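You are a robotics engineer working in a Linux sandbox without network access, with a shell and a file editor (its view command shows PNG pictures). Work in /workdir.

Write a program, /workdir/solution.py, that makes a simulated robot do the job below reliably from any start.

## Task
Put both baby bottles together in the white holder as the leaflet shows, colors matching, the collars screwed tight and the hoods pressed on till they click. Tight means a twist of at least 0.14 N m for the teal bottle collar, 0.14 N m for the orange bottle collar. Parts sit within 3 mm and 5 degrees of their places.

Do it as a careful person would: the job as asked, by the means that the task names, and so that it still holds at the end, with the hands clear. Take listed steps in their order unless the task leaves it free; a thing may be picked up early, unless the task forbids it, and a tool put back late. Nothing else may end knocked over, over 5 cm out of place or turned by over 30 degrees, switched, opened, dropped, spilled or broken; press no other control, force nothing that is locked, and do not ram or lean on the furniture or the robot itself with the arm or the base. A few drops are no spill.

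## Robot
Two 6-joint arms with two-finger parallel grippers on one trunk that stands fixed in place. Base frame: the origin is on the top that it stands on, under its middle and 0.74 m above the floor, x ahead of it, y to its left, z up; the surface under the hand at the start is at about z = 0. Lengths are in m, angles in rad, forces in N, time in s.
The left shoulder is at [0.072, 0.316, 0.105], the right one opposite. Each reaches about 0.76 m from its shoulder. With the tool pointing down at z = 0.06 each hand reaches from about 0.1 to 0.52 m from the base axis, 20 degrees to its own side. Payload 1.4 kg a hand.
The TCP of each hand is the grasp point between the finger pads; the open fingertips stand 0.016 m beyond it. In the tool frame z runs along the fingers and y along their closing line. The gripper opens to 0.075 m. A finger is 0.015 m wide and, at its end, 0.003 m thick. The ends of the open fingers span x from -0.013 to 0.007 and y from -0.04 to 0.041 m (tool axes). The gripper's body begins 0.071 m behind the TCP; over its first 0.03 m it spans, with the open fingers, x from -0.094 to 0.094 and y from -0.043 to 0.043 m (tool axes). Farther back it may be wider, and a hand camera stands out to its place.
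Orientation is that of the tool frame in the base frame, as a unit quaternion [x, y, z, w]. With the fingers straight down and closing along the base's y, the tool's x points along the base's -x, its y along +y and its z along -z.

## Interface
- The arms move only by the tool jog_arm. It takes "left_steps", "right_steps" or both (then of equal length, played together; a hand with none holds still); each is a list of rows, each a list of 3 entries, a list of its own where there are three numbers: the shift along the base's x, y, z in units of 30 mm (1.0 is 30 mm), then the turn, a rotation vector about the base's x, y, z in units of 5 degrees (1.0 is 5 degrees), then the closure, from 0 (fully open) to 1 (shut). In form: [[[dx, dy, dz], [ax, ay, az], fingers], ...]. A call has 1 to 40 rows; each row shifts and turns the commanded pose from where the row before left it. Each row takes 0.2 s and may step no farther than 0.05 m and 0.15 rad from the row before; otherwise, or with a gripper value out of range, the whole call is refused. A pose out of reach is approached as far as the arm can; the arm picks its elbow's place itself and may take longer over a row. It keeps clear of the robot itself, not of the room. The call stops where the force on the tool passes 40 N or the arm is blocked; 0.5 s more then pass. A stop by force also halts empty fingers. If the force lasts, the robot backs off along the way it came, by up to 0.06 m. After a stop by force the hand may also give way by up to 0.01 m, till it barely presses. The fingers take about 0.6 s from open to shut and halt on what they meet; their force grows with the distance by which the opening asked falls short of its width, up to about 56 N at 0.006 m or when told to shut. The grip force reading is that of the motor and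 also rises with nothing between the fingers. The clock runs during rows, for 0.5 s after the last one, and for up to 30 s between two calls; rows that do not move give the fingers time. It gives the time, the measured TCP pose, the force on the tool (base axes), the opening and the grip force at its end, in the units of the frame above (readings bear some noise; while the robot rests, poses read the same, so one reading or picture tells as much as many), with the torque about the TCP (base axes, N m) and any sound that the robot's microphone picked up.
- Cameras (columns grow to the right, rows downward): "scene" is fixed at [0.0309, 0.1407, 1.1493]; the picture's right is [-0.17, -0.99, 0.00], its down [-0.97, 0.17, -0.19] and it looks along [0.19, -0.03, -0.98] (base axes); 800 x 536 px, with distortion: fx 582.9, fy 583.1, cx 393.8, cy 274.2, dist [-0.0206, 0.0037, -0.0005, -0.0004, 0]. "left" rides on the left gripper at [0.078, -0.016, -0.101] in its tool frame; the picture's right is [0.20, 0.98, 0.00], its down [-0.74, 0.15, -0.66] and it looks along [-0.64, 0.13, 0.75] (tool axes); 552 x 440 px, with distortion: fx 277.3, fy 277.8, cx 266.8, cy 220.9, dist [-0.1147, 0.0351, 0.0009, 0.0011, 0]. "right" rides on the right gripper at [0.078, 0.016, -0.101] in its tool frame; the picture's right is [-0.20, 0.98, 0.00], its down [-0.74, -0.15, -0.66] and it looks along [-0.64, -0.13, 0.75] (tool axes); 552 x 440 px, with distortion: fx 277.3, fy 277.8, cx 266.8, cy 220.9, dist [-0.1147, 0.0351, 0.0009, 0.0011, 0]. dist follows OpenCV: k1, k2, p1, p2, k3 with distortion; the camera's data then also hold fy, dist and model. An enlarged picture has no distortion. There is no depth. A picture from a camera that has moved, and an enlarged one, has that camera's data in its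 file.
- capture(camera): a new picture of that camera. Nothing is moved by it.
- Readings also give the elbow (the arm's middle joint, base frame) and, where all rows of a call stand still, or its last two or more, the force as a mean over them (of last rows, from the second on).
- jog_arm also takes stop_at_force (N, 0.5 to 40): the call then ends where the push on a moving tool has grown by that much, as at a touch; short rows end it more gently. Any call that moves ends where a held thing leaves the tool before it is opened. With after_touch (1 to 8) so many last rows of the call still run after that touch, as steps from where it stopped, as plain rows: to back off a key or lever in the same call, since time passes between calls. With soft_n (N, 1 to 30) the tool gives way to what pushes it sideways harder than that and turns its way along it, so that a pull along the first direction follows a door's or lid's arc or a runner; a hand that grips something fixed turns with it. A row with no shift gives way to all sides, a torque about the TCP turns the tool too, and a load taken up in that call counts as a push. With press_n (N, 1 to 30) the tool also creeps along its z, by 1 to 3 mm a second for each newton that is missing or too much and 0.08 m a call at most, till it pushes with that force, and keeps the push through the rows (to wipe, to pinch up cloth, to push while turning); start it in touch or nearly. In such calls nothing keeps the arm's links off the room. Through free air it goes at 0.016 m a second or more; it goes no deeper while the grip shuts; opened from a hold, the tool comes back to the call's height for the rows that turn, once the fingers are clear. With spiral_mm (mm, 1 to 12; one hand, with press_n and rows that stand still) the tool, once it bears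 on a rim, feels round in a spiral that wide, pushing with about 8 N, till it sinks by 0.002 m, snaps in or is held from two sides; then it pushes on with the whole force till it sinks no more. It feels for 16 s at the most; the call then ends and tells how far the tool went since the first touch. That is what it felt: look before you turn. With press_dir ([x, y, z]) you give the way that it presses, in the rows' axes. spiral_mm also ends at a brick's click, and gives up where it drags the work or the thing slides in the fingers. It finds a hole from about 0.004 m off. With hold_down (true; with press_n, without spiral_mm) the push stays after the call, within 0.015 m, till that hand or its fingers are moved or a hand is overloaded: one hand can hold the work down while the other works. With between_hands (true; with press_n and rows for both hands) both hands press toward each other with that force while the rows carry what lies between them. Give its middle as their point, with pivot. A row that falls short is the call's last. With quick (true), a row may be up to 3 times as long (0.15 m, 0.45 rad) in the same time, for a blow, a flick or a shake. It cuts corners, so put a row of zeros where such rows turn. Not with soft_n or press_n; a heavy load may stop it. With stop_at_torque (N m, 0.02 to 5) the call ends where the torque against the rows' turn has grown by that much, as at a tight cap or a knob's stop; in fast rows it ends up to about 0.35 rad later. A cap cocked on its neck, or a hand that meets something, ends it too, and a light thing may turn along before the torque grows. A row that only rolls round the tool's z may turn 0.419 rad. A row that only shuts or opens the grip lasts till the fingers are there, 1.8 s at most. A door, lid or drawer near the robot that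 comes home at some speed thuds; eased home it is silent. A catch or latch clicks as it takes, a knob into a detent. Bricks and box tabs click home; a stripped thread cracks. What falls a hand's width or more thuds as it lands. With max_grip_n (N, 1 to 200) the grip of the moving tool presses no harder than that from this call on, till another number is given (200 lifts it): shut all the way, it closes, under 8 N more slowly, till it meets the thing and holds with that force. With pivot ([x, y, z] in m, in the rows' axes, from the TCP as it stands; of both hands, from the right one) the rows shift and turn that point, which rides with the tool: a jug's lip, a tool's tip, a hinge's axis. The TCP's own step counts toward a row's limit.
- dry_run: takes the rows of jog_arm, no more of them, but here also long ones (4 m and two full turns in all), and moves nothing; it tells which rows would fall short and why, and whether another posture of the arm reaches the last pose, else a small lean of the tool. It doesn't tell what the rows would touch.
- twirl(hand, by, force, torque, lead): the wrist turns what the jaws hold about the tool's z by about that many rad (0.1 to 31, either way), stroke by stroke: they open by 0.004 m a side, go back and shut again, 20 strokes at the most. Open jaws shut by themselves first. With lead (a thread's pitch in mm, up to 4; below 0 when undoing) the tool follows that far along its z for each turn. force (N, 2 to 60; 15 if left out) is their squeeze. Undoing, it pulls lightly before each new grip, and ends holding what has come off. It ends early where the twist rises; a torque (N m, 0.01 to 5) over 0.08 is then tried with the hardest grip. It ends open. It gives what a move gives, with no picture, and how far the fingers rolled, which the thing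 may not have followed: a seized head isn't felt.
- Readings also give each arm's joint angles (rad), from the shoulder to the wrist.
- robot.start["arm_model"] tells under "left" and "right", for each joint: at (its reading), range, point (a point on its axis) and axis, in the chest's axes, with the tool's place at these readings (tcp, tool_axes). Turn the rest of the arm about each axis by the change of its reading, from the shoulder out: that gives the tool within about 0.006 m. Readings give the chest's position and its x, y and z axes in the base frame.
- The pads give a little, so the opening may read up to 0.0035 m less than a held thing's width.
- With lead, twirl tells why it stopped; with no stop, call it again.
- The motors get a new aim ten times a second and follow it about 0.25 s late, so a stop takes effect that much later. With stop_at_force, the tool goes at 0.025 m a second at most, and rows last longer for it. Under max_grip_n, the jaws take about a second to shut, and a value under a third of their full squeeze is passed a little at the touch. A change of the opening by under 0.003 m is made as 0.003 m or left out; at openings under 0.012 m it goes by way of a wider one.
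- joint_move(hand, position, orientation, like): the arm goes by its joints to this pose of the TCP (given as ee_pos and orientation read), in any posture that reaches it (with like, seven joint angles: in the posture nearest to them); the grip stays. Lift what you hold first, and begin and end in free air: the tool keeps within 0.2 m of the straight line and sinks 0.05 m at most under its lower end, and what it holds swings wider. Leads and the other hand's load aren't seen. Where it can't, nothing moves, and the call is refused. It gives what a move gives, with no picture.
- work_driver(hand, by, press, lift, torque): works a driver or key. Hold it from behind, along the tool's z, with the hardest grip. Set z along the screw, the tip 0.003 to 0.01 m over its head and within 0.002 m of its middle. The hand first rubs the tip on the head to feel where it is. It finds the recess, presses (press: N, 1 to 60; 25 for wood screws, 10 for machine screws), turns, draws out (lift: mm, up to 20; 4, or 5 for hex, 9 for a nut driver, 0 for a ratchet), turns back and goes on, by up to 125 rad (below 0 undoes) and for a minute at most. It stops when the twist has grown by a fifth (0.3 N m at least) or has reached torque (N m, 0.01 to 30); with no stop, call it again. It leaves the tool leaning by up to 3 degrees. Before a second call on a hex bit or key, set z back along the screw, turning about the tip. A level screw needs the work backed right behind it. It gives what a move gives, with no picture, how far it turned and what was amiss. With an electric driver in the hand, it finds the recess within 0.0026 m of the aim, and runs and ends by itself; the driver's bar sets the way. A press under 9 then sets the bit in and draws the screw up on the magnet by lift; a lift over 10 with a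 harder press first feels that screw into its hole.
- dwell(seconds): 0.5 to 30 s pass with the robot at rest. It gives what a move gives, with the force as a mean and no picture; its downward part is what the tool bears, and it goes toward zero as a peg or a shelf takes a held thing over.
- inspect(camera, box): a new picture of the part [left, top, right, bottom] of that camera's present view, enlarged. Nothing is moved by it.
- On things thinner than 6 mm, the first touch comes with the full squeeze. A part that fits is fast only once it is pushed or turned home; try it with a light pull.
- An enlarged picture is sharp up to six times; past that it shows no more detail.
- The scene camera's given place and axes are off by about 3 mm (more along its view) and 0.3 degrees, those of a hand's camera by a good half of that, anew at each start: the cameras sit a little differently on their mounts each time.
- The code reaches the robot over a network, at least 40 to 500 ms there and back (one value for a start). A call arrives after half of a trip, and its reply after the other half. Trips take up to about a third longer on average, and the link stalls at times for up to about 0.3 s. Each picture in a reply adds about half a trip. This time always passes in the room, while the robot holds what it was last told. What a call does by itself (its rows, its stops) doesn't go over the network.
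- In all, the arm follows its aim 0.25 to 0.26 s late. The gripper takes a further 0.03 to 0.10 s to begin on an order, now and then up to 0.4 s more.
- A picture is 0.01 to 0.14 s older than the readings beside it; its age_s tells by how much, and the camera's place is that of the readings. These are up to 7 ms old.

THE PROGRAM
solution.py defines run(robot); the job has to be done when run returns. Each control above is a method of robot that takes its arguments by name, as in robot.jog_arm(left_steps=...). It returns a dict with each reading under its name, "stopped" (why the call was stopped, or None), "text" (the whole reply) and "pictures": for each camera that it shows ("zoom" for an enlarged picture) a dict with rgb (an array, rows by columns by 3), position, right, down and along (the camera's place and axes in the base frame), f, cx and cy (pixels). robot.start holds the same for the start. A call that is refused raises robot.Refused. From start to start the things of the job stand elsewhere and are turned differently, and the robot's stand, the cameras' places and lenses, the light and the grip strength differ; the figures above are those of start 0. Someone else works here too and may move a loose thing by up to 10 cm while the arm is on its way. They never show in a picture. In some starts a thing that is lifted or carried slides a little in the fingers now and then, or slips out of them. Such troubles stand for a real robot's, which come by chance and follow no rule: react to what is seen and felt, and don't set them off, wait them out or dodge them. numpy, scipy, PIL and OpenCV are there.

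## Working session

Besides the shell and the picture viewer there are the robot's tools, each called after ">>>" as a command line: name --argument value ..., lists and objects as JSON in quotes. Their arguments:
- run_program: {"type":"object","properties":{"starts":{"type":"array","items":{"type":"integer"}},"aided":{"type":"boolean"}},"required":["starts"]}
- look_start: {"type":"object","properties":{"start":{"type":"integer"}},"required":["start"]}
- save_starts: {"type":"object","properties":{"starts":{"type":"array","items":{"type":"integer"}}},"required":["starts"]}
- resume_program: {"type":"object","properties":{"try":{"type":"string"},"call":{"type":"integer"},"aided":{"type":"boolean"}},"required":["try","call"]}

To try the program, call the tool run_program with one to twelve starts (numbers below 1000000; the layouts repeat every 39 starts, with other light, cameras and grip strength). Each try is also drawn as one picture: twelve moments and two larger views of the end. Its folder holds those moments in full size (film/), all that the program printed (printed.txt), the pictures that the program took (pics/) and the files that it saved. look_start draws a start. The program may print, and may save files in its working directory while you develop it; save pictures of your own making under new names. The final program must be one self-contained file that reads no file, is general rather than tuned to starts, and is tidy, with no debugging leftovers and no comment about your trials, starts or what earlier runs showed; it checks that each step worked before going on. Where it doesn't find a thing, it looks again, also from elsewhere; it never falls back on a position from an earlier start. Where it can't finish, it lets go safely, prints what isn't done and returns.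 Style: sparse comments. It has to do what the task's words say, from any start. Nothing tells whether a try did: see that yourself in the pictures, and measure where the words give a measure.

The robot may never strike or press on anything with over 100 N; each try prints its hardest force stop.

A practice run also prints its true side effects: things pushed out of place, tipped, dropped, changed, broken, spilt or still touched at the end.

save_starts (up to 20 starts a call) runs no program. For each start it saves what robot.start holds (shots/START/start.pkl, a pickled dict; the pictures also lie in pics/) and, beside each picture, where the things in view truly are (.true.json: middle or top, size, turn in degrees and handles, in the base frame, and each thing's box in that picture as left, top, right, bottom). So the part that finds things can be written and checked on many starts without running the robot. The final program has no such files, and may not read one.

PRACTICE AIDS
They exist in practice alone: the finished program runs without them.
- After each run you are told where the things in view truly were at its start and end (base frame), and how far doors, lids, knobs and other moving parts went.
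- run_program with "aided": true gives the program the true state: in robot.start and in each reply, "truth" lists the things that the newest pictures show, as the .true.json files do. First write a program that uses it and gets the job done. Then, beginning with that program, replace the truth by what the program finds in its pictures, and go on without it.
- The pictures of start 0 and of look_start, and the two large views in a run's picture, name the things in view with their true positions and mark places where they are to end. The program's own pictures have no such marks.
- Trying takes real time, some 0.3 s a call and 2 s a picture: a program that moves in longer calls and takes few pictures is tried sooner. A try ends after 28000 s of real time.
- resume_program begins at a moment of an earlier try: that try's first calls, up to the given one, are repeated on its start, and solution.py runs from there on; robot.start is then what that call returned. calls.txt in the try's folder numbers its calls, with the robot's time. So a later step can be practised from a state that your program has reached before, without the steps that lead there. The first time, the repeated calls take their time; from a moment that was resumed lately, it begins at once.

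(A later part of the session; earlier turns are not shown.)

```bash
cd /workdir && cat src/job.py
```

```text
class Hands(Planner):
    """Takes parts, keeps track of them in the fingers and sets them down."""

    def spot(self, arm, part):
        """Find a loose part where it was thought to be."""
        wide = loose(part.T, 7, 5, 8, 7)
        if self.see(self.close_up(arm.side, [part], 0.025), part, wide):
            return
        part.refute()
        raise Trouble(f'the {part.name} is not where it was')

    def take(self, arm, part, lean):
        self.park(self.partner(arm))
        self.fingers(arm, part.span)
        for attempt in range(3):
            score, tools = self.ways_to_take(arm, part, lean)
            if score.max() < 0:
                raise Trouble(f'no way to grip the {part.name}')
            near = np.array([gap(T, self.tool(arm))[1] for T in tools]) * min(attempt, 1)
            tool, rise = tools[np.argmax(np.where(score > 0, score - near, -9))], part.headroom(part.T)
            arm.aim, (far, turned) = tool, gap(lifted(tool, rise), self.tool(arm))
            if attempt and far < 0.015 and turned < 0.2:
                break
            self.travel(arm, arm.solve(lifted(tool, rise))[0], floor=carry(part.T, part.outline())[:, 2].max())
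            self.spot(arm, part)
        if not self.check_table():
            raise Trouble('a part has been moved')
        self.line(arm, lifted(tool, rise))
        self.line(arm, lifted(tool, 0.016))
        if not self.lower(arm, tool):
            raise Trouble(f'the fingers do not get round the {part.name}')
        self.settle(arm, tool, 0.001)
        self.fingers(arm, 0, part.hold.squeeze)
        if not -0.006 - 1.3 * part.hold.give < arm.opening - part.width < 0.005:
            part.cov = loose(part.T, 6, 2, 10, 3)
            raise Trouble(f'missed the {part.name}')
        self.attach(arm, part)
        self.line(arm, lifted(self.tool(arm), rise))
        self.watch(arm, part)

    def attach(self, arm, part):
        """The fingers centre the part and square its axis to the closing line."""
        part.hand, part.T, part.cov = arm, inv(self.tool(arm)) @ part.T, part.spread(4, 4, 4, 12, 8)
        if not part.hold.aside:
            middle, z = carry(part.T, part.level * UP) * [1, 0, 1], unit(part.T[:3, 2] * [1, 0, 1])
            part.T = pose(np.stack([np.cross([0, 1, 0], z), [0, 1, 0], z], 1), middle - part.level * z)
            part.cov = part.spread(1.2, 0.5, 1.2, 0.7, 1.5)

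    def watch(self, arm, part, view=None):
        """Make sure of the held part, which may have slid in the fingers."""
        if arm.opening < 0.005:
            self.dropped(part)
        view = view or self.close_up(arm.side, [part], 0.02)
        part.cov = part.cov + part.spread(0.4, 0.1, 0.4, 0.2, 0.7)
        roll = 1.5 + 800 * part.hold.give
        if not any(self.see(view, part, part.spread(mm, 0.7, mm, roll, 2 * mm), least) for mm, least in ((4, 0.6), (10, 0.35))):
            raise Trouble(f'the {part.name} does not show in the fingers')

    def bring(self, arm, part, seat):
        """Carry the held part to hang above the seat; gives its axes there."""
        self.park(self.partner(arm))
        score, poses = self.ways_to_put(arm, part, seat, inv(part.T))
        if score.max() < 0:
            raise Trouble(f'no way to set the {part.name} down')
        T = poses[np.argmax(score)]
        arm.aim = T @ inv(part.T)
        self.travel(arm, arm.solve(lifted(arm.aim, seat.rise))[0], speed=0.7)
        return T[:3, :3]

    def let_go(self, arm, part):
        if arm.opening < 0.005:
            self.dropped(part)
        part.rest(self.where(part))
        part.cov = loose(part.T, 3, 1.5, 4, 2)
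        self.fingers(arm, part.span)
        self.line(arm, lifted(self.tool(arm), part.headroom(part.T)))

    def set_down(self, arm, part, T):
        """Leave the held part on the table at T."""
        axes = self.bring(arm, part, Seat(T, 0.03))
        self.watch(arm, part)
        self.line(arm, pose(axes, T[:3, 3] + 0.018 * UP) @ inv(part.T))
        self.lower(arm, pose(axes, T[:3, 3] + 0.001 * UP) @ inv(part.T))
        self.let_go(arm, part)

    def set_aside(self, arm, part):
        """Leave the held part at a free spot nearby, standing if that can be done."""
        options, here = [], self.where(part)[:3, 3]
        for k, R in enumerate(part.rests() + [self.where(part)[:3, :3]]):
            for T in self.free_spots(part, R)[:40]:
                score = self.ways_to_put(arm, part, Seat(T, 0.03), inv(part.T))[0].max()
                if score > 0:
                    options.append((score - 2 * k - np.linalg.norm(T[:3, 3] - here), T))
        if not options:
            raise Trouble(f'no room for the {part.name}')
        T = max(options, key=lambda o: o[0])[1]
        axes = self.bring(arm, part, Seat(T, 0.03))
        self.lower(arm, pose(axes, T[:3, 3] + 0.001 * UP) @ inv(part.T))
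        self.let_go(arm, part)


class Job(Hands):
    # Heights above its place at which a part is first lined up, looked at again and let go.
    APPROACH = {'bottle': (0.045, 0.034, 0.001), 'vent': (None, 0.035, 0.011), 'teat': (0.025, 0.014, 0.001),
                'collar': (0.06, 0.022, 0.0), 'hood': (0.055, 0.02, 0.0)}
    TIGHT, PATIENCE = 0.2, 20

    def seat(self, part, stack):
        if not stack.members:
            stack.T = self.cal.holder() @ standing([stack.x, 0, stack.FLOOR])
        return Seat(stack.above(stack.height(part)), self.APPROACH[part.kind][0] or part.shape.height + 0.005, stack.members)

    def see_stack(self, view, stack):
        stack.steady()
        return self.see(view, stack, loose(stack.T, 4, 1, 0, 1), 0.33)

    def line_up(self, arm, part, stack):
        """Look at the held part and at its place."""
        view = self.close_up(arm.side, [part] + [stack] * bool(stack.members), 0.02)
        self.watch(arm, part, view)
        there = self.see_stack(view, stack) if stack.members else None
        for camera in (arm.side, 'scene'):
            if there is None:
                self.cal.loosen(1)
                there = self.look_at_holder(camera)
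        if there is False:
            self.astray = True
            raise Trouble(f'the place of the {part.name} is not where it was')
        if part.kind == 'collar' and self.see(view, stack.top(), stack.top().spread(3, 3, 3, 5, 5), 0.4) is False:
            stack.take_off()
            raise Trouble(f'the teat is gone from the {stack.colour} bottle')

    def agrees(self, part, T, within, degrees):
        miss = carry(self.where(part), part.level * UP) - carry(T, part.level * UP)
        return np.hypot(*miss[:2]) < within and abs(miss[2]) < 0.7 * within and self.where(part)[2, 2] > np.cos(np.radians(degrees))

    def place(self, arm, part, stack):
        _, near, drop = self.APPROACH[part.kind]
        axes = self.bring(arm, part, self.seat(part, stack))
        tool = lambda z, x=0, y=0: pose(axes, self.seat(part, stack).T[:3, 3] + axes @ [x, y, z]) @ inv(part.T)
        self.line_up(arm, part, stack)
        self.line(arm, tool(self.seat(part, stack).rise - 0.004))
        for aside in 0.002 * np.array([[0, 0], [1, 0], [-1, 0], [0, 1], [0, -1]]):
            self.line(arm, tool(near))
            self.line_up(arm, part, stack)
            self.settle(arm, tool(near - 0.003, *aside), 0.001)
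            if self.lower(arm, tool(drop, *aside)):
                self.see(self.close_up(arm.side, [part], 0.02), part, part.spread(4, 0.7, 4, 1.5, 12), 0.6)
                if self.agrees(part, lifted(self.seat(part, stack).T, drop), 0.005, 3 if part.kind == 'collar' else 6):
                    return self.let_go(arm, part)
            part.cov = part.cov + part.spread(1.5, 0.3, 1.5, 0.7, 4)
        self.line(arm, tool(self.seat(part, stack).rise))
        raise Trouble(f'the {part.name} does not go down')

    def sits(self, arm, part, stack):
        """Whether the part is seen to be in its place, from where the hand is or from elsewhere."""
        for attempt in range(3):
            part.T, part.cov = self.seat(part, stack).T, part.spread(1.2, 1.2, 0.7, 1, 1)
            if attempt:
                Q, _ = self.viewpoints(arm, carry(part.T, part.outline()[-28:]), 0.16, 0.3, part)
                if len(Q):
                    self.travel(arm, self.rng.choice(Q))
            view = self.close_up(arm.side, [part, stack] if stack.members else [part], 0.02)
            if stack.members and self.see_stack(view, stack):
                part.T = self.seat(part, stack).T
            if self.see(view, part, part.spread(4, 4, 5, 9, 9)):
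                if self.agrees(part, self.seat(part, stack).T, 0.0045, 4.5):
                    return True
                if attempt:
                    return False
        part.lose(part.T)
        return False

    def mount(self, step):
        """Put one part of this step in its place, the one that is easiest to get there."""
        options, self.heard = [], ''
        pairs = [(p, s) for s in self.stacks if len(s.members) == step for p in self.parts if p.name == s.parts[step].name and not p.seated]
        for part, stack in pairs:
            if part.T is None and self.sits(self.arm_for(self.cal.holder()[:3, 3]), part, stack):
                return stack.add(part)
        for part, stack in pairs:
            if part.T is not None and not any(plan.score > 0.9 for plan, _, _ in options):
                options.append((self.plan(part, self.seat(part, stack)), part, stack))
        if not options:
            self.forget()
            raise Trouble(f'a {self.stacks[0].parts[step].kind} is not to be found')
        plan, part, stack = max(options, key=lambda o: o[0].score)
        if not (arm := plan.arm):
            part.refute()
            raise Trouble(f'no way to get the {part.name} to its place')
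        part.use(plan.hold)
        self.take(arm, part, plan.lean)
        if plan.relay is not None:
            return self.set_down(arm, part, plan.relay)
        self.place(arm, part, stack)
        if not self.sits(arm, part, stack):
            raise Trouble(f'the {part.name} does not sit right')
        stack.add(part)

    def straddle(self, arm, stack, grip):
        """Bring the open fingers round the stack's top; grip gives their pose from the stack as last seen."""
        self.park(self.partner(arm))
        self.fingers(arm, 0.075)
        arm.aim = grip()
        hovers = lifted(arm.aim, 0.04) @ pose(rot(np.arange(0, 0.7, 0.1)[:, None] * [0, -1, 0]), np.zeros(3))
        Q, free = arm.solve(hovers)
        self.travel(arm, Q[np.argmax(np.minimum(free, 0.08))])
        if not self.see_stack(self.close_up(arm.side, [stack], 0.02), stack):
            self.astray = True
            raise Trouble(f'the {stack.colour} bottle does not show')
        self.line(arm, lifted(grip(), 0.003))
        self.settle(arm, grip(), 0.001)
        return hovers[np.argmax(np.minimum(free, 0.08))]

    def clamp(self, arm, part, force):
        self.fingers(arm, 0, force)
        if abs(arm.opening - part.width) > 0.006:
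            raise Trouble(f'missed the {part.name}')

    def stroke(self, arm, part, poses, push):
        """Grip the part and turn it through the poses while pushing it down; gives the twist felt at the end."""
        self.settle(arm, poses[0], 0.0015)
        self.clamp(arm, part, min(2 * push + 8, 52))
        Q = arm.solve(poses)[0]
        pressed = arm.leaning(Q, push)
        stopped = self.follow(arm, np.array([Q[0], pressed[0]]), 0.2) or self.follow(arm, pressed, 0.75)
        twist = self.now[arm.side + '_torque'][2]
        if not stopped:
            self.follow(arm, np.array([pressed[-1], Q[-1]]), 0.2)
        self.fingers(arm, 0.075)
        if stopped:
            raise Trouble(f'stopped while turning the {part.name} ({stopped})')
        return twist

    def sunk(self, arm, stack, part):
        """How far the part is seen to lie below the height at which it was set on the stack."""
        view = self.close_up(arm.side, [stack], 0.02)
        stack.members[part] = z = stack.height(part) - stack.TRAVEL / 2
        stack.steady()
        part.cov = part.spread(2, 2, 3, 1, 1)
        if self.see(view, part, part.spread(4, 4, 5, 3, 3)):
            return stack.FLOOR + z + stack.TRAVEL / 2 - part.T[2, 3]

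    def screw(self, stack):
        """Turn the collar stroke by stroke. Pressed onto the holder the bottle holds still, and it slips before the thread can strip."""
        collar = stack.top()
        frame = lambda turned: stack.above(stack.height(collar) - 0.006 - min(turned * stack.PITCH / (2 * np.pi), stack.TRAVEL))
        arm, lean, headings = self.sweep(stack, collar, frame(7))
        poses = lambda: np.array([frame(stack.turned + headings[0] - h) @ collar.grasp(h, lean) for h in headings])
        middle, twists, push = len(headings) // 2, [], 14
        hover = self.straddle(arm, stack, lambda: poses()[middle])
        self.glide(arm, poses()[middle::-1], 0.9)
        while True:
            twists.append(self.stroke(arm, collar, poses(), push))
            stack.turned += headings[0] - headings[-1]
            if stack.turned < 10 or stack.running is None:
                stack.running = min(np.median(twists), 0.15)
            tight = stack.turned > 11 and twists[-1] - stack.running > self.TIGHT
            if tight or stack.turned > 36:
                break
            push = min(push + 4 * (stack.turned > 11.5), 30)
            self.glide(arm, poses()[::-1], 1.0)
        self.glide(arm, poses()[:middle - 1:-1], 0.9)
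        self.line(arm, hover)
        sunk = self.sunk(arm, stack, collar)
        stack.members[collar] = stack.height(collar) - stack.TRAVEL
        stack.steady()
        if max(twists) - stack.running < 0.15 or sunk is not None and sunk < 0.002:
            stack.turned = 0.0
            raise Trouble(f'the {collar.name} does not screw down tight')
        stack.fast.add(collar)

    def press(self, stack):
        """Grip the hood and push it down harder and harder till it clicks."""
        hood = stack.top()
        arm, lean, heading = self.stiffest(stack, hood)
        hover = self.straddle(arm, stack, lambda: stack.above(stack.height(hood)) @ hood.grasp(heading, lean))
        self.clamp(arm, hood, 48)
        aim = q = self.joints(arm)
        for force in range(10, 60, 5):
            if 'snap' in self.heard or self.now[arm.side + '_force'][2] > 35:
                break
            last, aim = aim, arm.leaning(q, force)
            if self.follow(arm, np.array([last, aim]), 0.2):
                aim = self.joints(arm)
                break
        self.follow(arm, np.array([aim, self.joints(arm)]), 0.2)
        self.fingers(arm, 0.075)
        self.line(arm, hover)
        if 'snap' not in self.heard:
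            raise Trouble(f'the {hood.name} does not click')
        stack.members[hood] -= 0.0015
        stack.fast.add(hood)

    def advance(self):
        """Do the next thing that the leaflet shows; false when there is none."""
        for arm in self.arms.values():
            arm.aim = None
        for stack in self.stacks:
            for part in list(stack.members)[-1:]:
                if part.kind in ('collar', 'hood') and part not in stack.fast:
                    (self.screw if part.kind == 'collar' else self.press)(stack)
                    return True
        step = min(len(stack.members) for stack in self.stacks)
        if step < 5:
            self.mount(step)
        return step < 5

    def free_hands(self):
        for arm in self.arms.values():
            part = self.held(arm)
            if part and arm.opening > 0.005:
                self.set_aside(arm, part)
            elif part:
                part.lose(self.where(part))
            self.fingers(arm, 0.075)

    def undone(self):
        out = []
        for stack in self.stacks:
            out += [f'the {part.name} is not on the {stack.colour} side' for part in stack.parts[len(stack.members):]]
            out += [f'the {part.name} is not fast' for part in stack.members if part.kind in ('collar', 'hood') and part not in stack.fast]
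        return out

    def retire(self):
        for _ in range(3):
            try:
                self.free_hands()
                return self.park()
            except Exception as trouble:
                print('Trouble:', trouble)

    def work(self):
        for _ in range(self.PATIENCE):
            try:
                if self.astray:
                    self.check_holder()
                self.free_hands()
                self.survey()
                while self.advance():
                    pass
                break
            except Exception as trouble:
                print('Trouble:', trouble)
                for arm in self.arms.values():
                    arm.failed, arm.aim = arm.failed + [arm.aim] * (arm.aim is not None), None
        self.retire()
        print('Not done: ' + '; '.join(self.undone()) if self.undone() else 'Both bottles are together.')


def run(robot):
    Job(robot).work()
```

```bash
cd /workdir && cat src/kin.py src/vis.py
```

```text
from collections import namedtuple

import cv2
import numpy as np
from scipy.spatial.transform import Rotation as Rot

UP = np.array([0.0, 0.0, 1.0])


def unit(v):
    v = np.asarray(v, float)
    return v / np.maximum(np.linalg.norm(v, axis=-1, keepdims=True), 1e-12)


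def rot(v):
    return Rot.from_rotvec(v).as_matrix()


def rotvec(R):
    return Rot.from_matrix(R).as_rotvec()


def pose(R, p):
    T = np.zeros(np.broadcast_shapes(np.shape(R)[:-2], np.shape(p)[:-1]) + (4, 4))
    T[..., :3, :3], T[..., :3, 3], T[..., 3, 3] = R, p, 1
    return T


def inv(T):
    return pose(T[:3, :3].T, -T[:3, :3].T @ T[:3, 3])


def tool_axes(heading, tilt=0.0):
    """Closing line level; the fingers lean from straight down toward the heading."""
    return rot(np.multiply.outer(heading, UP)) @ rot(np.multiply.outer(tilt, [0, -1, 0])) @ np.diag([-1.0, 1.0, -1.0])


class Kin:
    UPPER, FORE, BEND, WRIST, HAND, CRANK = 0.264, 0.25224, 0.24017, 0.074, 0.1663, 0.044
    LO = np.array([-2.583, -1.536, 0.035, -1.536, 0.035, -2.059])
    HI = np.array([3.019, 2.059, 3.054, 1.536, 3.107, 2.059])

    def __init__(self, side):
        self.s = 1.0 if side == 'right' else -1.0
        self.base = np.array([0.06, -0.3 * self.s, 0.105])

    def chain(self, q):
        """Joint points, joint axes and tool pose for joint angles q (..., 6)."""
        q = np.asarray(q, float)
        a = self.s * q[..., 0]
        zero = np.zeros_like(a)
        out = np.stack([np.cos(a), np.sin(a), zero], -1)
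        lat = np.stack([-np.sin(a), np.cos(a), zero], -1)
        ray = lambda t: out * np.sin(t)[..., None] + UP * np.cos(t)[..., None]
        sh = self.base + 0.02 * out
        el = sh + self.UPPER * ray(q[..., 1])
        w4 = el + self.FORE * ray(q[..., 1] + q[..., 2] - self.BEND)
        phi = q[..., 1] + q[..., 2] + q[..., 3]
        d, n = ray(phi), ray(phi + np.pi / 2)
        w5 = w4 + self.WRIST * d
        b = (self.s * (q[..., 4] - np.pi / 2))[..., None]
        z = d * np.cos(b) - lat * np.sin(b)
        y0 = lat * np.cos(b) + d * np.sin(b)
        c = (self.s * q[..., 5])[..., None]
        x = n * np.cos(c) + y0 * np.sin(c)
        R = np.stack([x, np.cross(z, x), z], -1)
        p = w5 + self.HAND * z + self.CRANK * x
        points = np.stack([self.base + 0 * sh, sh, el, w4, w5, w5], -2)
        axes = np.stack([self.s * UP + 0 * sh, lat, lat, lat, self.s * n, self.s * z], -2)
        return points, axes, R, p

    def fk(self, q):
        return pose(*self.chain(q)[2:])

    def ik(self, R, p):
        """Joint angles (..., 6) with the elbow up, and the margin to the nearest limit."""
        R, p = np.asarray(R, float), np.asarray(p, float)
        x, z = R[..., 0], R[..., 2]
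        w = p - self.HAND * z - self.CRANK * x - self.base
        a = np.arctan2(w[..., 1], w[..., 0])
        zero = np.zeros_like(a)
        out = np.stack([np.cos(a), np.sin(a), zero], -1)
        lat = np.stack([-np.sin(a), np.cos(a), zero], -1)
        dot = lambda u, v: np.sum(u * v, -1)
        b = -np.arcsin(np.clip(dot(z, lat), -1, 1))
        phi = (np.arctan2(dot(z, out), z[..., 2] + zero) + 0.8) % (2 * np.pi) - 0.8
        d = out * np.sin(phi)[..., None] + UP * np.cos(phi)[..., None]
        n = out * np.cos(phi)[..., None] - UP * np.sin(phi)[..., None]
        y0 = lat * np.cos(b)[..., None] + d * np.sin(b)[..., None]
        c = np.arctan2(dot(x, y0), dot(x, n))
        r = dot(w, out) - 0.02 - self.WRIST * np.sin(phi)
        h = w[..., 2] - self.WRIST * np.cos(phi)
        cos = (r * r + h * h - self.UPPER ** 2 - self.FORE ** 2) / (2 * self.UPPER * self.FORE)
        e = np.arccos(np.clip(cos, -1, 1))
        q2 = np.arctan2(r, h) - np.arctan2(self.FORE * np.sin(e), self.UPPER + self.FORE * np.cos(e))
        q3 = e + self.BEND
        q = np.stack([self.s * a, q2, q3, phi - q2 - q3, np.pi / 2 + self.s * b, self.s * c], -1)
        margin = np.minimum(q - self.LO, self.HI - q).min(-1)
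        return q, np.minimum(margin, np.where(np.abs(cos) < 1, e - 0.3, -1.0))


TINT = np.array([[-.7, .7, .2], [-.75, .45, .45], [.7, 0, -.7], [-.65, 0, .75], [0, .3, .95], [-.4, .2, .9], [0, 0, 0]])
GREEN, TEAL, ORANGE, BLUE, WHITE, CREAM, SHADE = range(7)


def twist(x):
    return pose(rot(x[3:]), x[:3])


def untwist(T):
    return np.r_[T[:3, 3], rotvec(T[:3, :3])]


def carry(T, P):
    return np.asarray(P) @ T[:3, :3].T + T[:3, 3]


class View:
    """An undistorted picture with its camera."""
    EITHER, HUE = np.float32([0, 0.13, 0.13, 0.13, 0, 0.3, 1]), 0.8

    def __init__(self, pic):
        self.rgb, self.f, self.c = pic['rgb'], pic['f'], np.array([pic['cx'], pic['cy']])
        self.h, self.w = self.rgb.shape[:2]
        self.k = pic.get('dist')
        if self.k is not None:
            K = lambda fy: np.array([[self.f, 0, self.c[0]], [0, fy, self.c[1]], [0, 0, 1]])
            self.rgb = cv2.undistort(self.rgb, K(pic['fy']), np.asarray(self.k, float), None, K(self.f))
        u, _, vt = np.linalg.svd(np.stack([pic['right'], pic['down'], pic['along']], 1))
        self.T = pose(u @ vt, pic['position'])
        self.blurs, self.white = {}, None

    def logs(self, sigma):
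        """The logarithm of the blurred picture; the last few are kept."""
        image = self.blurs.pop(sigma, None)
        if image is None:
            self.blurs = dict(list(self.blurs.items())[-2:])
            image = self.rgb.astype(np.float32)
            cv2.GaussianBlur(image, (0, 0), sigma, image)
            image += 12
            cv2.log(image, image)
        self.blurs[sigma] = image
        return image

    def contrast(self, d, tint):
        """How strongly colour steps d (..., 3) speak for an edge of the tint; any sharp step counts a little."""
        cold = d[..., 2] - d[..., 0]
        hue = np.where(tint == WHITE, 0.7 * cold, (tint == CREAM) * self.HUE * np.abs(cold))
        either = np.maximum(self.EITHER[tint] * np.linalg.norm(d, axis=-1), hue)
        return np.maximum(np.sum(d * TINT[tint].astype(np.float32), -1), either - 0.03)

    def redness(self, points):
        red, green, _ = sample(self.logs(1), self.project(points)[None])[0].T
        return np.exp(np.median(red - green))

    def suits(self, colour, tint):
        """Whether blue is less red than this camera's white, and cream is not."""
        return self.white is None or np.where(colour[..., 0] < 0.9 * self.white * colour[..., 1], tint != CREAM, tint != BLUE)

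    def edginess(self, uv, n, tint, blur):
        step = sample(self.logs(blur), uv - 1.3 * blur * n) - sample(self.logs(blur), uv + 1.3 * blur * n)
        r = np.clip(self.contrast(step, tint), 0, None) * self.inside(uv)
        return r / (r + 0.15)

    def pixel(self, C):
        return self.f * C[..., :2] / np.maximum(C[..., 2:], 1e-3) + self.c

    def distort(self, uv):
        r2 = np.minimum(np.sum((uv - self.c) ** 2, -1, keepdims=True) / self.f ** 2, 2)
        return uv if self.k is None else self.c + (uv - self.c) * (1 + self.k[0] * r2 + self.k[1] * r2 ** 2)

    def project(self, P):
        return self.pixel(carry(inv(self.T), P))

    def inside(self, uv, edge=2):
        return (uv[..., 0] > edge) & (uv[..., 0] < self.w - 1 - edge) & (uv[..., 1] > edge) & (uv[..., 1] < self.h - 1 - edge)

    def at_height(self, uv, z):
        d = np.concatenate([(np.asarray(uv, float) - self.c) / self.f, np.ones(np.shape(uv)[:-1] + (1,))], -1) @ self.T[:3, :3].T
        return self.T[:3, 3] + d * ((z - self.T[2, 3]) / d[..., 2:])


def sample(image, uv):
    uv = uv.astype(np.float32)
    return cv2.remap(image, uv[..., 0], uv[..., 1], cv2.INTER_LINEAR, borderMode=cv2.BORDER_REPLICATE)


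def circle_edge(r, z, tint, sign=1, n=48, centre=(0, 0)):
    """Edge samples: point, tangent, direction away from the tinted side, tint."""
    a = (np.arange(n) + 0.5) * 2 * np.pi / n
    out = np.stack([np.cos(a), np.sin(a), 0 * a], 1)
    return np.c_[r * out + [centre[0], centre[1], z], np.cross(UP, out), sign * out, np.full(n, tint)]


def line_edge(a, b, out, tint, n):
    a, b = np.asarray(a, float), np.asarray(b, float)
    t = ((np.arange(n) + 0.5) / n)[:, None]
    return np.c_[a + (b - a) * t, np.tile(np.r_[unit(b - a), out, tint], (n, 1))]


class Holder:
    HALF, TOP, HOLE, RING, BORE = (0.0996, 0.0476), 0.032, 0.052, 0.0377, 0.0305

    def edges(self, eye):
        (a, b), z = self.HALF, self.TOP
        E = []
        for x, tint in ((-self.HOLE, TEAL), (self.HOLE, ORANGE)):
            E += [circle_edge(self.RING, z, tint, 1, 48, (x, 0)), circle_edge(self.BORE, z, tint, -1, 32, (x, 0))]
        for s in (-1, 1):
            if s * eye[1] < b:
                E.append(line_edge([-a, s * b, z], [a, s * b, z], [0, s, 0], WHITE, 40))
            if s * eye[0] < a:
                E.append(line_edge([s * a, -b, z], [s * a, b, z], [s, 0, 0], WHITE, 20))
        return np.vstack(E)

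    def hides(self, eye, P, reach, grow):
        """Whether the points lie below the top and behind or inside the block."""
        d = P - eye
        ta, tb = (np.array([[-self.HALF[0], -self.HALF[1], 0], [*self.HALF, self.TOP + grow]])[:, None] - eye) / (d + 1e-12)
        return np.minimum(ta, tb).max(1) < np.minimum(np.maximum(ta, tb).min(1), reach)


class Lathe:
    """A solid of revolution; profile, rings (r, z, tint, side of the tint) and the creases seen from close by in mm."""

    def __init__(self, profile, tint, rings=(), creases=()):
        P = np.array(profile, float) / 1000
        self.P = np.vstack([[0, P[0, 1]], P, [0, P[-1, 1]]])
        self.step = np.diff(self.P, axis=0)
        self.normal = unit(self.step[:, ::-1] * [1, -1])
        self.tint = np.broadcast_to(tint, len(self.step))
        self.rings, self.radius, self.height = rings, P[:, 0].max(), P[-1, 1]
        self.close = [(r, z, SHADE, 0) for r, z in creases] + [ring for ring in rings if ring[3]]

    def hides(self, eye, P, reach=1.0, grow=0.0):
        """Whether the rays from the eye to P, times reach, pass through the solid."""
        d = (P - eye)[:, None]
        keep = self.step[:, 1] > 0
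        (r, z), (dr, dz) = self.P[:-1][keep].T, self.step[keep].T
        rise = np.where(np.abs(d[..., 2]) < 1e-9, 1e-9, d[..., 2])
        ta, tb = (z - eye[2]) / rise, (z + dz - eye[2]) / rise
        lo, hi = np.maximum(np.minimum(ta, tb), 0), np.minimum(np.maximum(ta, tb), np.reshape(reach, (-1, 1)))
        r0, r1 = r + grow + dr / dz * (eye[2] - z), dr / dz * rise
        a, b, c = np.sum(d[..., :2] ** 2, -1) - r1 ** 2, d[..., :2] @ eye[:2] - r0 * r1, eye[:2] @ eye[:2] - r0 ** 2
        mid = np.clip(-b / np.where(np.abs(a) < 1e-12, 1e-12, a), lo, hi)
        least = np.minimum.reduce([(a * t + 2 * b) * t + c for t in (lo, hi, mid)])
        return ((least < 0) & (lo < hi)).any(1)

    def edges(self, eye):
        E, rho, phi = [], np.hypot(*eye[:2]) + 1e-9, np.arctan2(eye[1], eye[0])
        facing = lambda C, n: n[0] * np.sum((eye - C[:, :3]) * C[:, 6:9], 1) + n[1] * (eye[2] - C[:, 2]) > 0
        for i in range(1, len(self.step)):
            (r, z), na, nb = self.P[i], self.normal[i - 1], self.normal[i]
            if na[0] * nb[1] - na[1] * nb[0] > 0:
                C = circle_edge(r, z, min(self.tint[i - 1:i + 1]), 1, int(r / 0.0005) + 8)
                C = C[facing(C, na) != facing(C, nb)]
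                C[:, 6:9] = unit(C[:, 6:9] * (na + nb)[0] + UP * (na + nb)[1])
                E.append(C)
            if nb[0] > 0 and abs(cos := (r - nb[1] * (eye[2] - z) / nb[0]) / rho) < 1:
                for a in (phi - np.arccos(cos), phi + np.arccos(cos)):
                    spun = lambda p: [p[0] * np.cos(a), p[0] * np.sin(a), p[1]]
                    n = int(np.linalg.norm(self.step[i]) / 0.003) + 1
                    E.append(line_edge(spun(self.P[i]), spun(self.P[i + 1]), spun(nb), self.tint[i], n))
        E = np.vstack(E)
        ray = unit(E[:, :3] - eye)
        out = unit(np.cross(ray, E[:, 3:6]))
        out *= np.sign(np.sum(out * E[:, 6:9], 1))[:, None]
        E = [E[~self.hides(eye, E[:, :3] + 0.0004 * out, 3.0)]]
        for r, z, tint, side in self.close if np.linalg.norm(eye) < 0.35 else self.rings:
            C = circle_edge(r / 1000, z / 1000, tint, -1, int(r * (2 if tint != SHADE else 1)) + 8)
            if side:
                C = C[np.sum(C[:, 6:9] * unit(C[:, :3] - eye), 1) > 0.2]
                C[:, 6:9] = -side * UP
            E.append(C[~self.hides(eye, C[:, :3] + 0.0015 * unit(eye - C[:, :3]))])
        return np.vstack(E)


def image_edges(view, E, T):
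    """Pixel, outward normal and camera point of edge samples E of a body at T in the camera frame."""
    C = carry(T, E[:, :3])
    uv = view.pixel(C)
    t = unit(view.pixel(C + 1e-4 * E[:, 3:6] @ T[:3, :3].T) - uv)
    n = np.stack([t[:, 1], -t[:, 0]], 1)
    away = view.pixel(C + 1e-4 * E[:, 6:9] @ T[:3, :3].T) - uv
    return uv, n * np.where(np.sum(n * away, 1) < 0, -1, 1)[:, None], C


def responses(view, uv, n, tint, step, half):
    """Edge strength along each normal at offsets -half..half steps."""
    sigma = 1 if step < 1.5 else 2 ** round(np.log2(step * 0.6))
    s = np.arange(-half - 4, half + 5) * step
    t = np.stack([-n[:, 1], n[:, 0]], 1) * 1.5 * step
    line = uv[:, None] + n[:, None] * s[None, :, None]
    col = sum(np.exp(sample(view.logs(sigma), line + k * t[:, None])) for k in (-1, 0, 1)) / 3
    d = 2 * (col[:, 3:-5] - col[:, 5:-3]) / (col[:, :-8] + col[:, 8:])
    return view.contrast(d, tint[:, None]) * view.inside(line[:, 4:-4]) * view.suits(col[:, :-8], tint[:, None])


def find_edges(view, uv, n, tint, step, half):
    """Offset in pixels of the likeliest edge on each normal, and its weight."""
    r = responses(view, uv, n, tint, step, half)
    k = np.arange(-half, half + 1)
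    peak = np.zeros_like(r, bool)
    peak[:, 1:-1] = (r[:, 1:-1] >= r[:, :-2]) & (r[:, 1:-1] > r[:, 2:])
    strength = np.clip(r, 0, None) ** 2
    strength = strength / (strength + 0.12 ** 2)
    i = np.clip(np.argmax(peak * strength * np.exp(-(k / half) ** 2), 1), 1, 2 * half - 1)
    rows = np.arange(len(r))
    lo, mid, hi = r[rows, i - 1], r[rows, i], r[rows, i + 1]
    shift = np.clip(0.5 * (lo - hi) / np.minimum(lo - 2 * mid + hi, -1e-6), -0.5, 0.5)
    return (k[i] + shift) * step, peak[rows, i] * strength[rows, i]


def edge_jacobian(view, C, n, T):
    """Change of the normal offsets with a small twist of the body in its own frame."""
    g = np.c_[n, -np.sum(n * C[:, :2], 1) / C[:, 2]] * (view.f / C[:, 2:]) @ T[:3, :3]
    return np.c_[g, np.cross(carry(inv(T), C), g)]


def search(view, E, T, cov, rng, keep=3):
    """The poses near T, within its covariance, whose outline best follows the picture's edges."""
    E = E[::len(E) // 130 + 1]
    uv, n, C = image_edges(view, E, T)
    val, vec = np.linalg.eigh(cov)
    root = vec * np.sqrt(np.clip(val, 0, None))
    _, reach, axes = np.linalg.svd(edge_jacobian(view, C, n, T) @ root / np.sqrt(len(E)), full_matrices=False)
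    blur = float(np.clip(2 ** np.round(np.log2(reach[0] / 3 + 1e-3)), 1, 8))
    active = reach > blur / 2
    Z = rng.normal(0, 1.3, (1500, 6)) * active
    for _ in range(3):
        X = Z @ axes @ root.T
        P = view.pixel(carry(T, E[:, :3] @ np.swapaxes(rot(X[:, 3:]), 1, 2) + X[:, None, :3]))
        score = view.edginess(P, n, E[:, 9].astype(int), blur).mean(1) - 0.002 * np.sum(Z ** 2, 1)
        best = []
        for _ in range(keep):
            best.append(np.argmax(score))
            score[np.linalg.norm((Z - Z[best[-1]]) * reach, axis=1) < 2 * blur] -= 1
        Z = np.repeat(Z[best], 150, 0)
        Z += rng.normal(0, 1, Z.shape) * np.minimum(blur / (reach + 1e-6), 0.7) * (np.arange(len(Z)) % 150 > 0)[:, None]
        blur = max(blur / 2, 1.0)
    return X[best]


class Fit:
    """Pose of a shape in the camera frame from a prior (T, cov), with what the picture alone says about it."""

    def __init__(self, view, shape, T, cov, hidden, rng):
        self.view, self.shape, self.prior, self.cov, self.hidden = view, shape, T, cov + np.eye(6) * 1e-10, hidden
        self.T, self.quality, self.seen, self.surprise = T, 0.0, 0.0, 0.0
        E, share = self.visible(T)
        if len(E) >= 15:
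            tries = [self.refine(x) for x in search(view, E, T, cov, rng)]
            self.T, self.quality, self.seen, self.surprise, self.info = max(tries, key=lambda t: t[1] * t[2] - 0.002 * t[3])

    def visible(self, T):
        E = self.shape.edges(inv(T)[:3, 3])
        C = carry(T, E[:, :3])
        good = self.view.inside(self.view.pixel(C), 4) & (C[:, 2] > 0.02) & ~self.hidden(carry(self.view.T, C))
        return E[good], good.mean()

    def refine(self, x):
        stiff = np.linalg.inv(self.cov)
        for i, step in enumerate((2, 2, 1.4, 1, 1)):
            T = self.prior @ twist(x)
            if i in (0, 2):
                E, share = self.visible(T)
            if len(E) < 15:
                return T, 0.0, share, 0.0, np.zeros((6, 6))
            uv, n, C = image_edges(self.view, E, T)
            d, w = find_edges(self.view, uv, n, E[:, 9].astype(int), step, 4)
            J, dx = edge_jacobian(self.view, C, n, T), np.zeros(6)
            for scale in (2, 1.4, 1, 1):
                weight = w / (1 + ((d - J @ dx) / (1.3 * step * scale)) ** 2) ** 2
                info = J.T @ (J * weight[:, None]) / 1.5
                dx = np.linalg.solve(info + stiff, J.T @ (weight * d) / 1.5 - stiff @ x)
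            x = untwist(twist(x) @ twist(dx))
        quality = np.average(np.minimum(2 * w, 1) * (np.abs(d - J @ dx) < 1.5), weights=np.where(E[:, 9] == WHITE, 0.4, 1))
        return self.prior @ twist(x), quality, share, x @ stiff @ x, info

    def tempered(self, prior, noise):
        """Log evidence, pose and covariance under another prior, allowing for errors of that covariance in what the picture says."""
        damp = np.linalg.inv(np.eye(6) + self.info @ noise)
        pull, info = damp @ (np.linalg.inv(self.cov) + self.info) @ untwist(inv(self.prior) @ self.T), damp @ self.info
        cov = np.linalg.solve(np.eye(6) + prior @ info, prior)
        evidence = (pull @ cov @ pull - np.linalg.slogdet(np.eye(6) + prior @ info)[1]) / 2
        return evidence, self.prior @ twist(cov @ pull), (cov + cov.T) / 2
```

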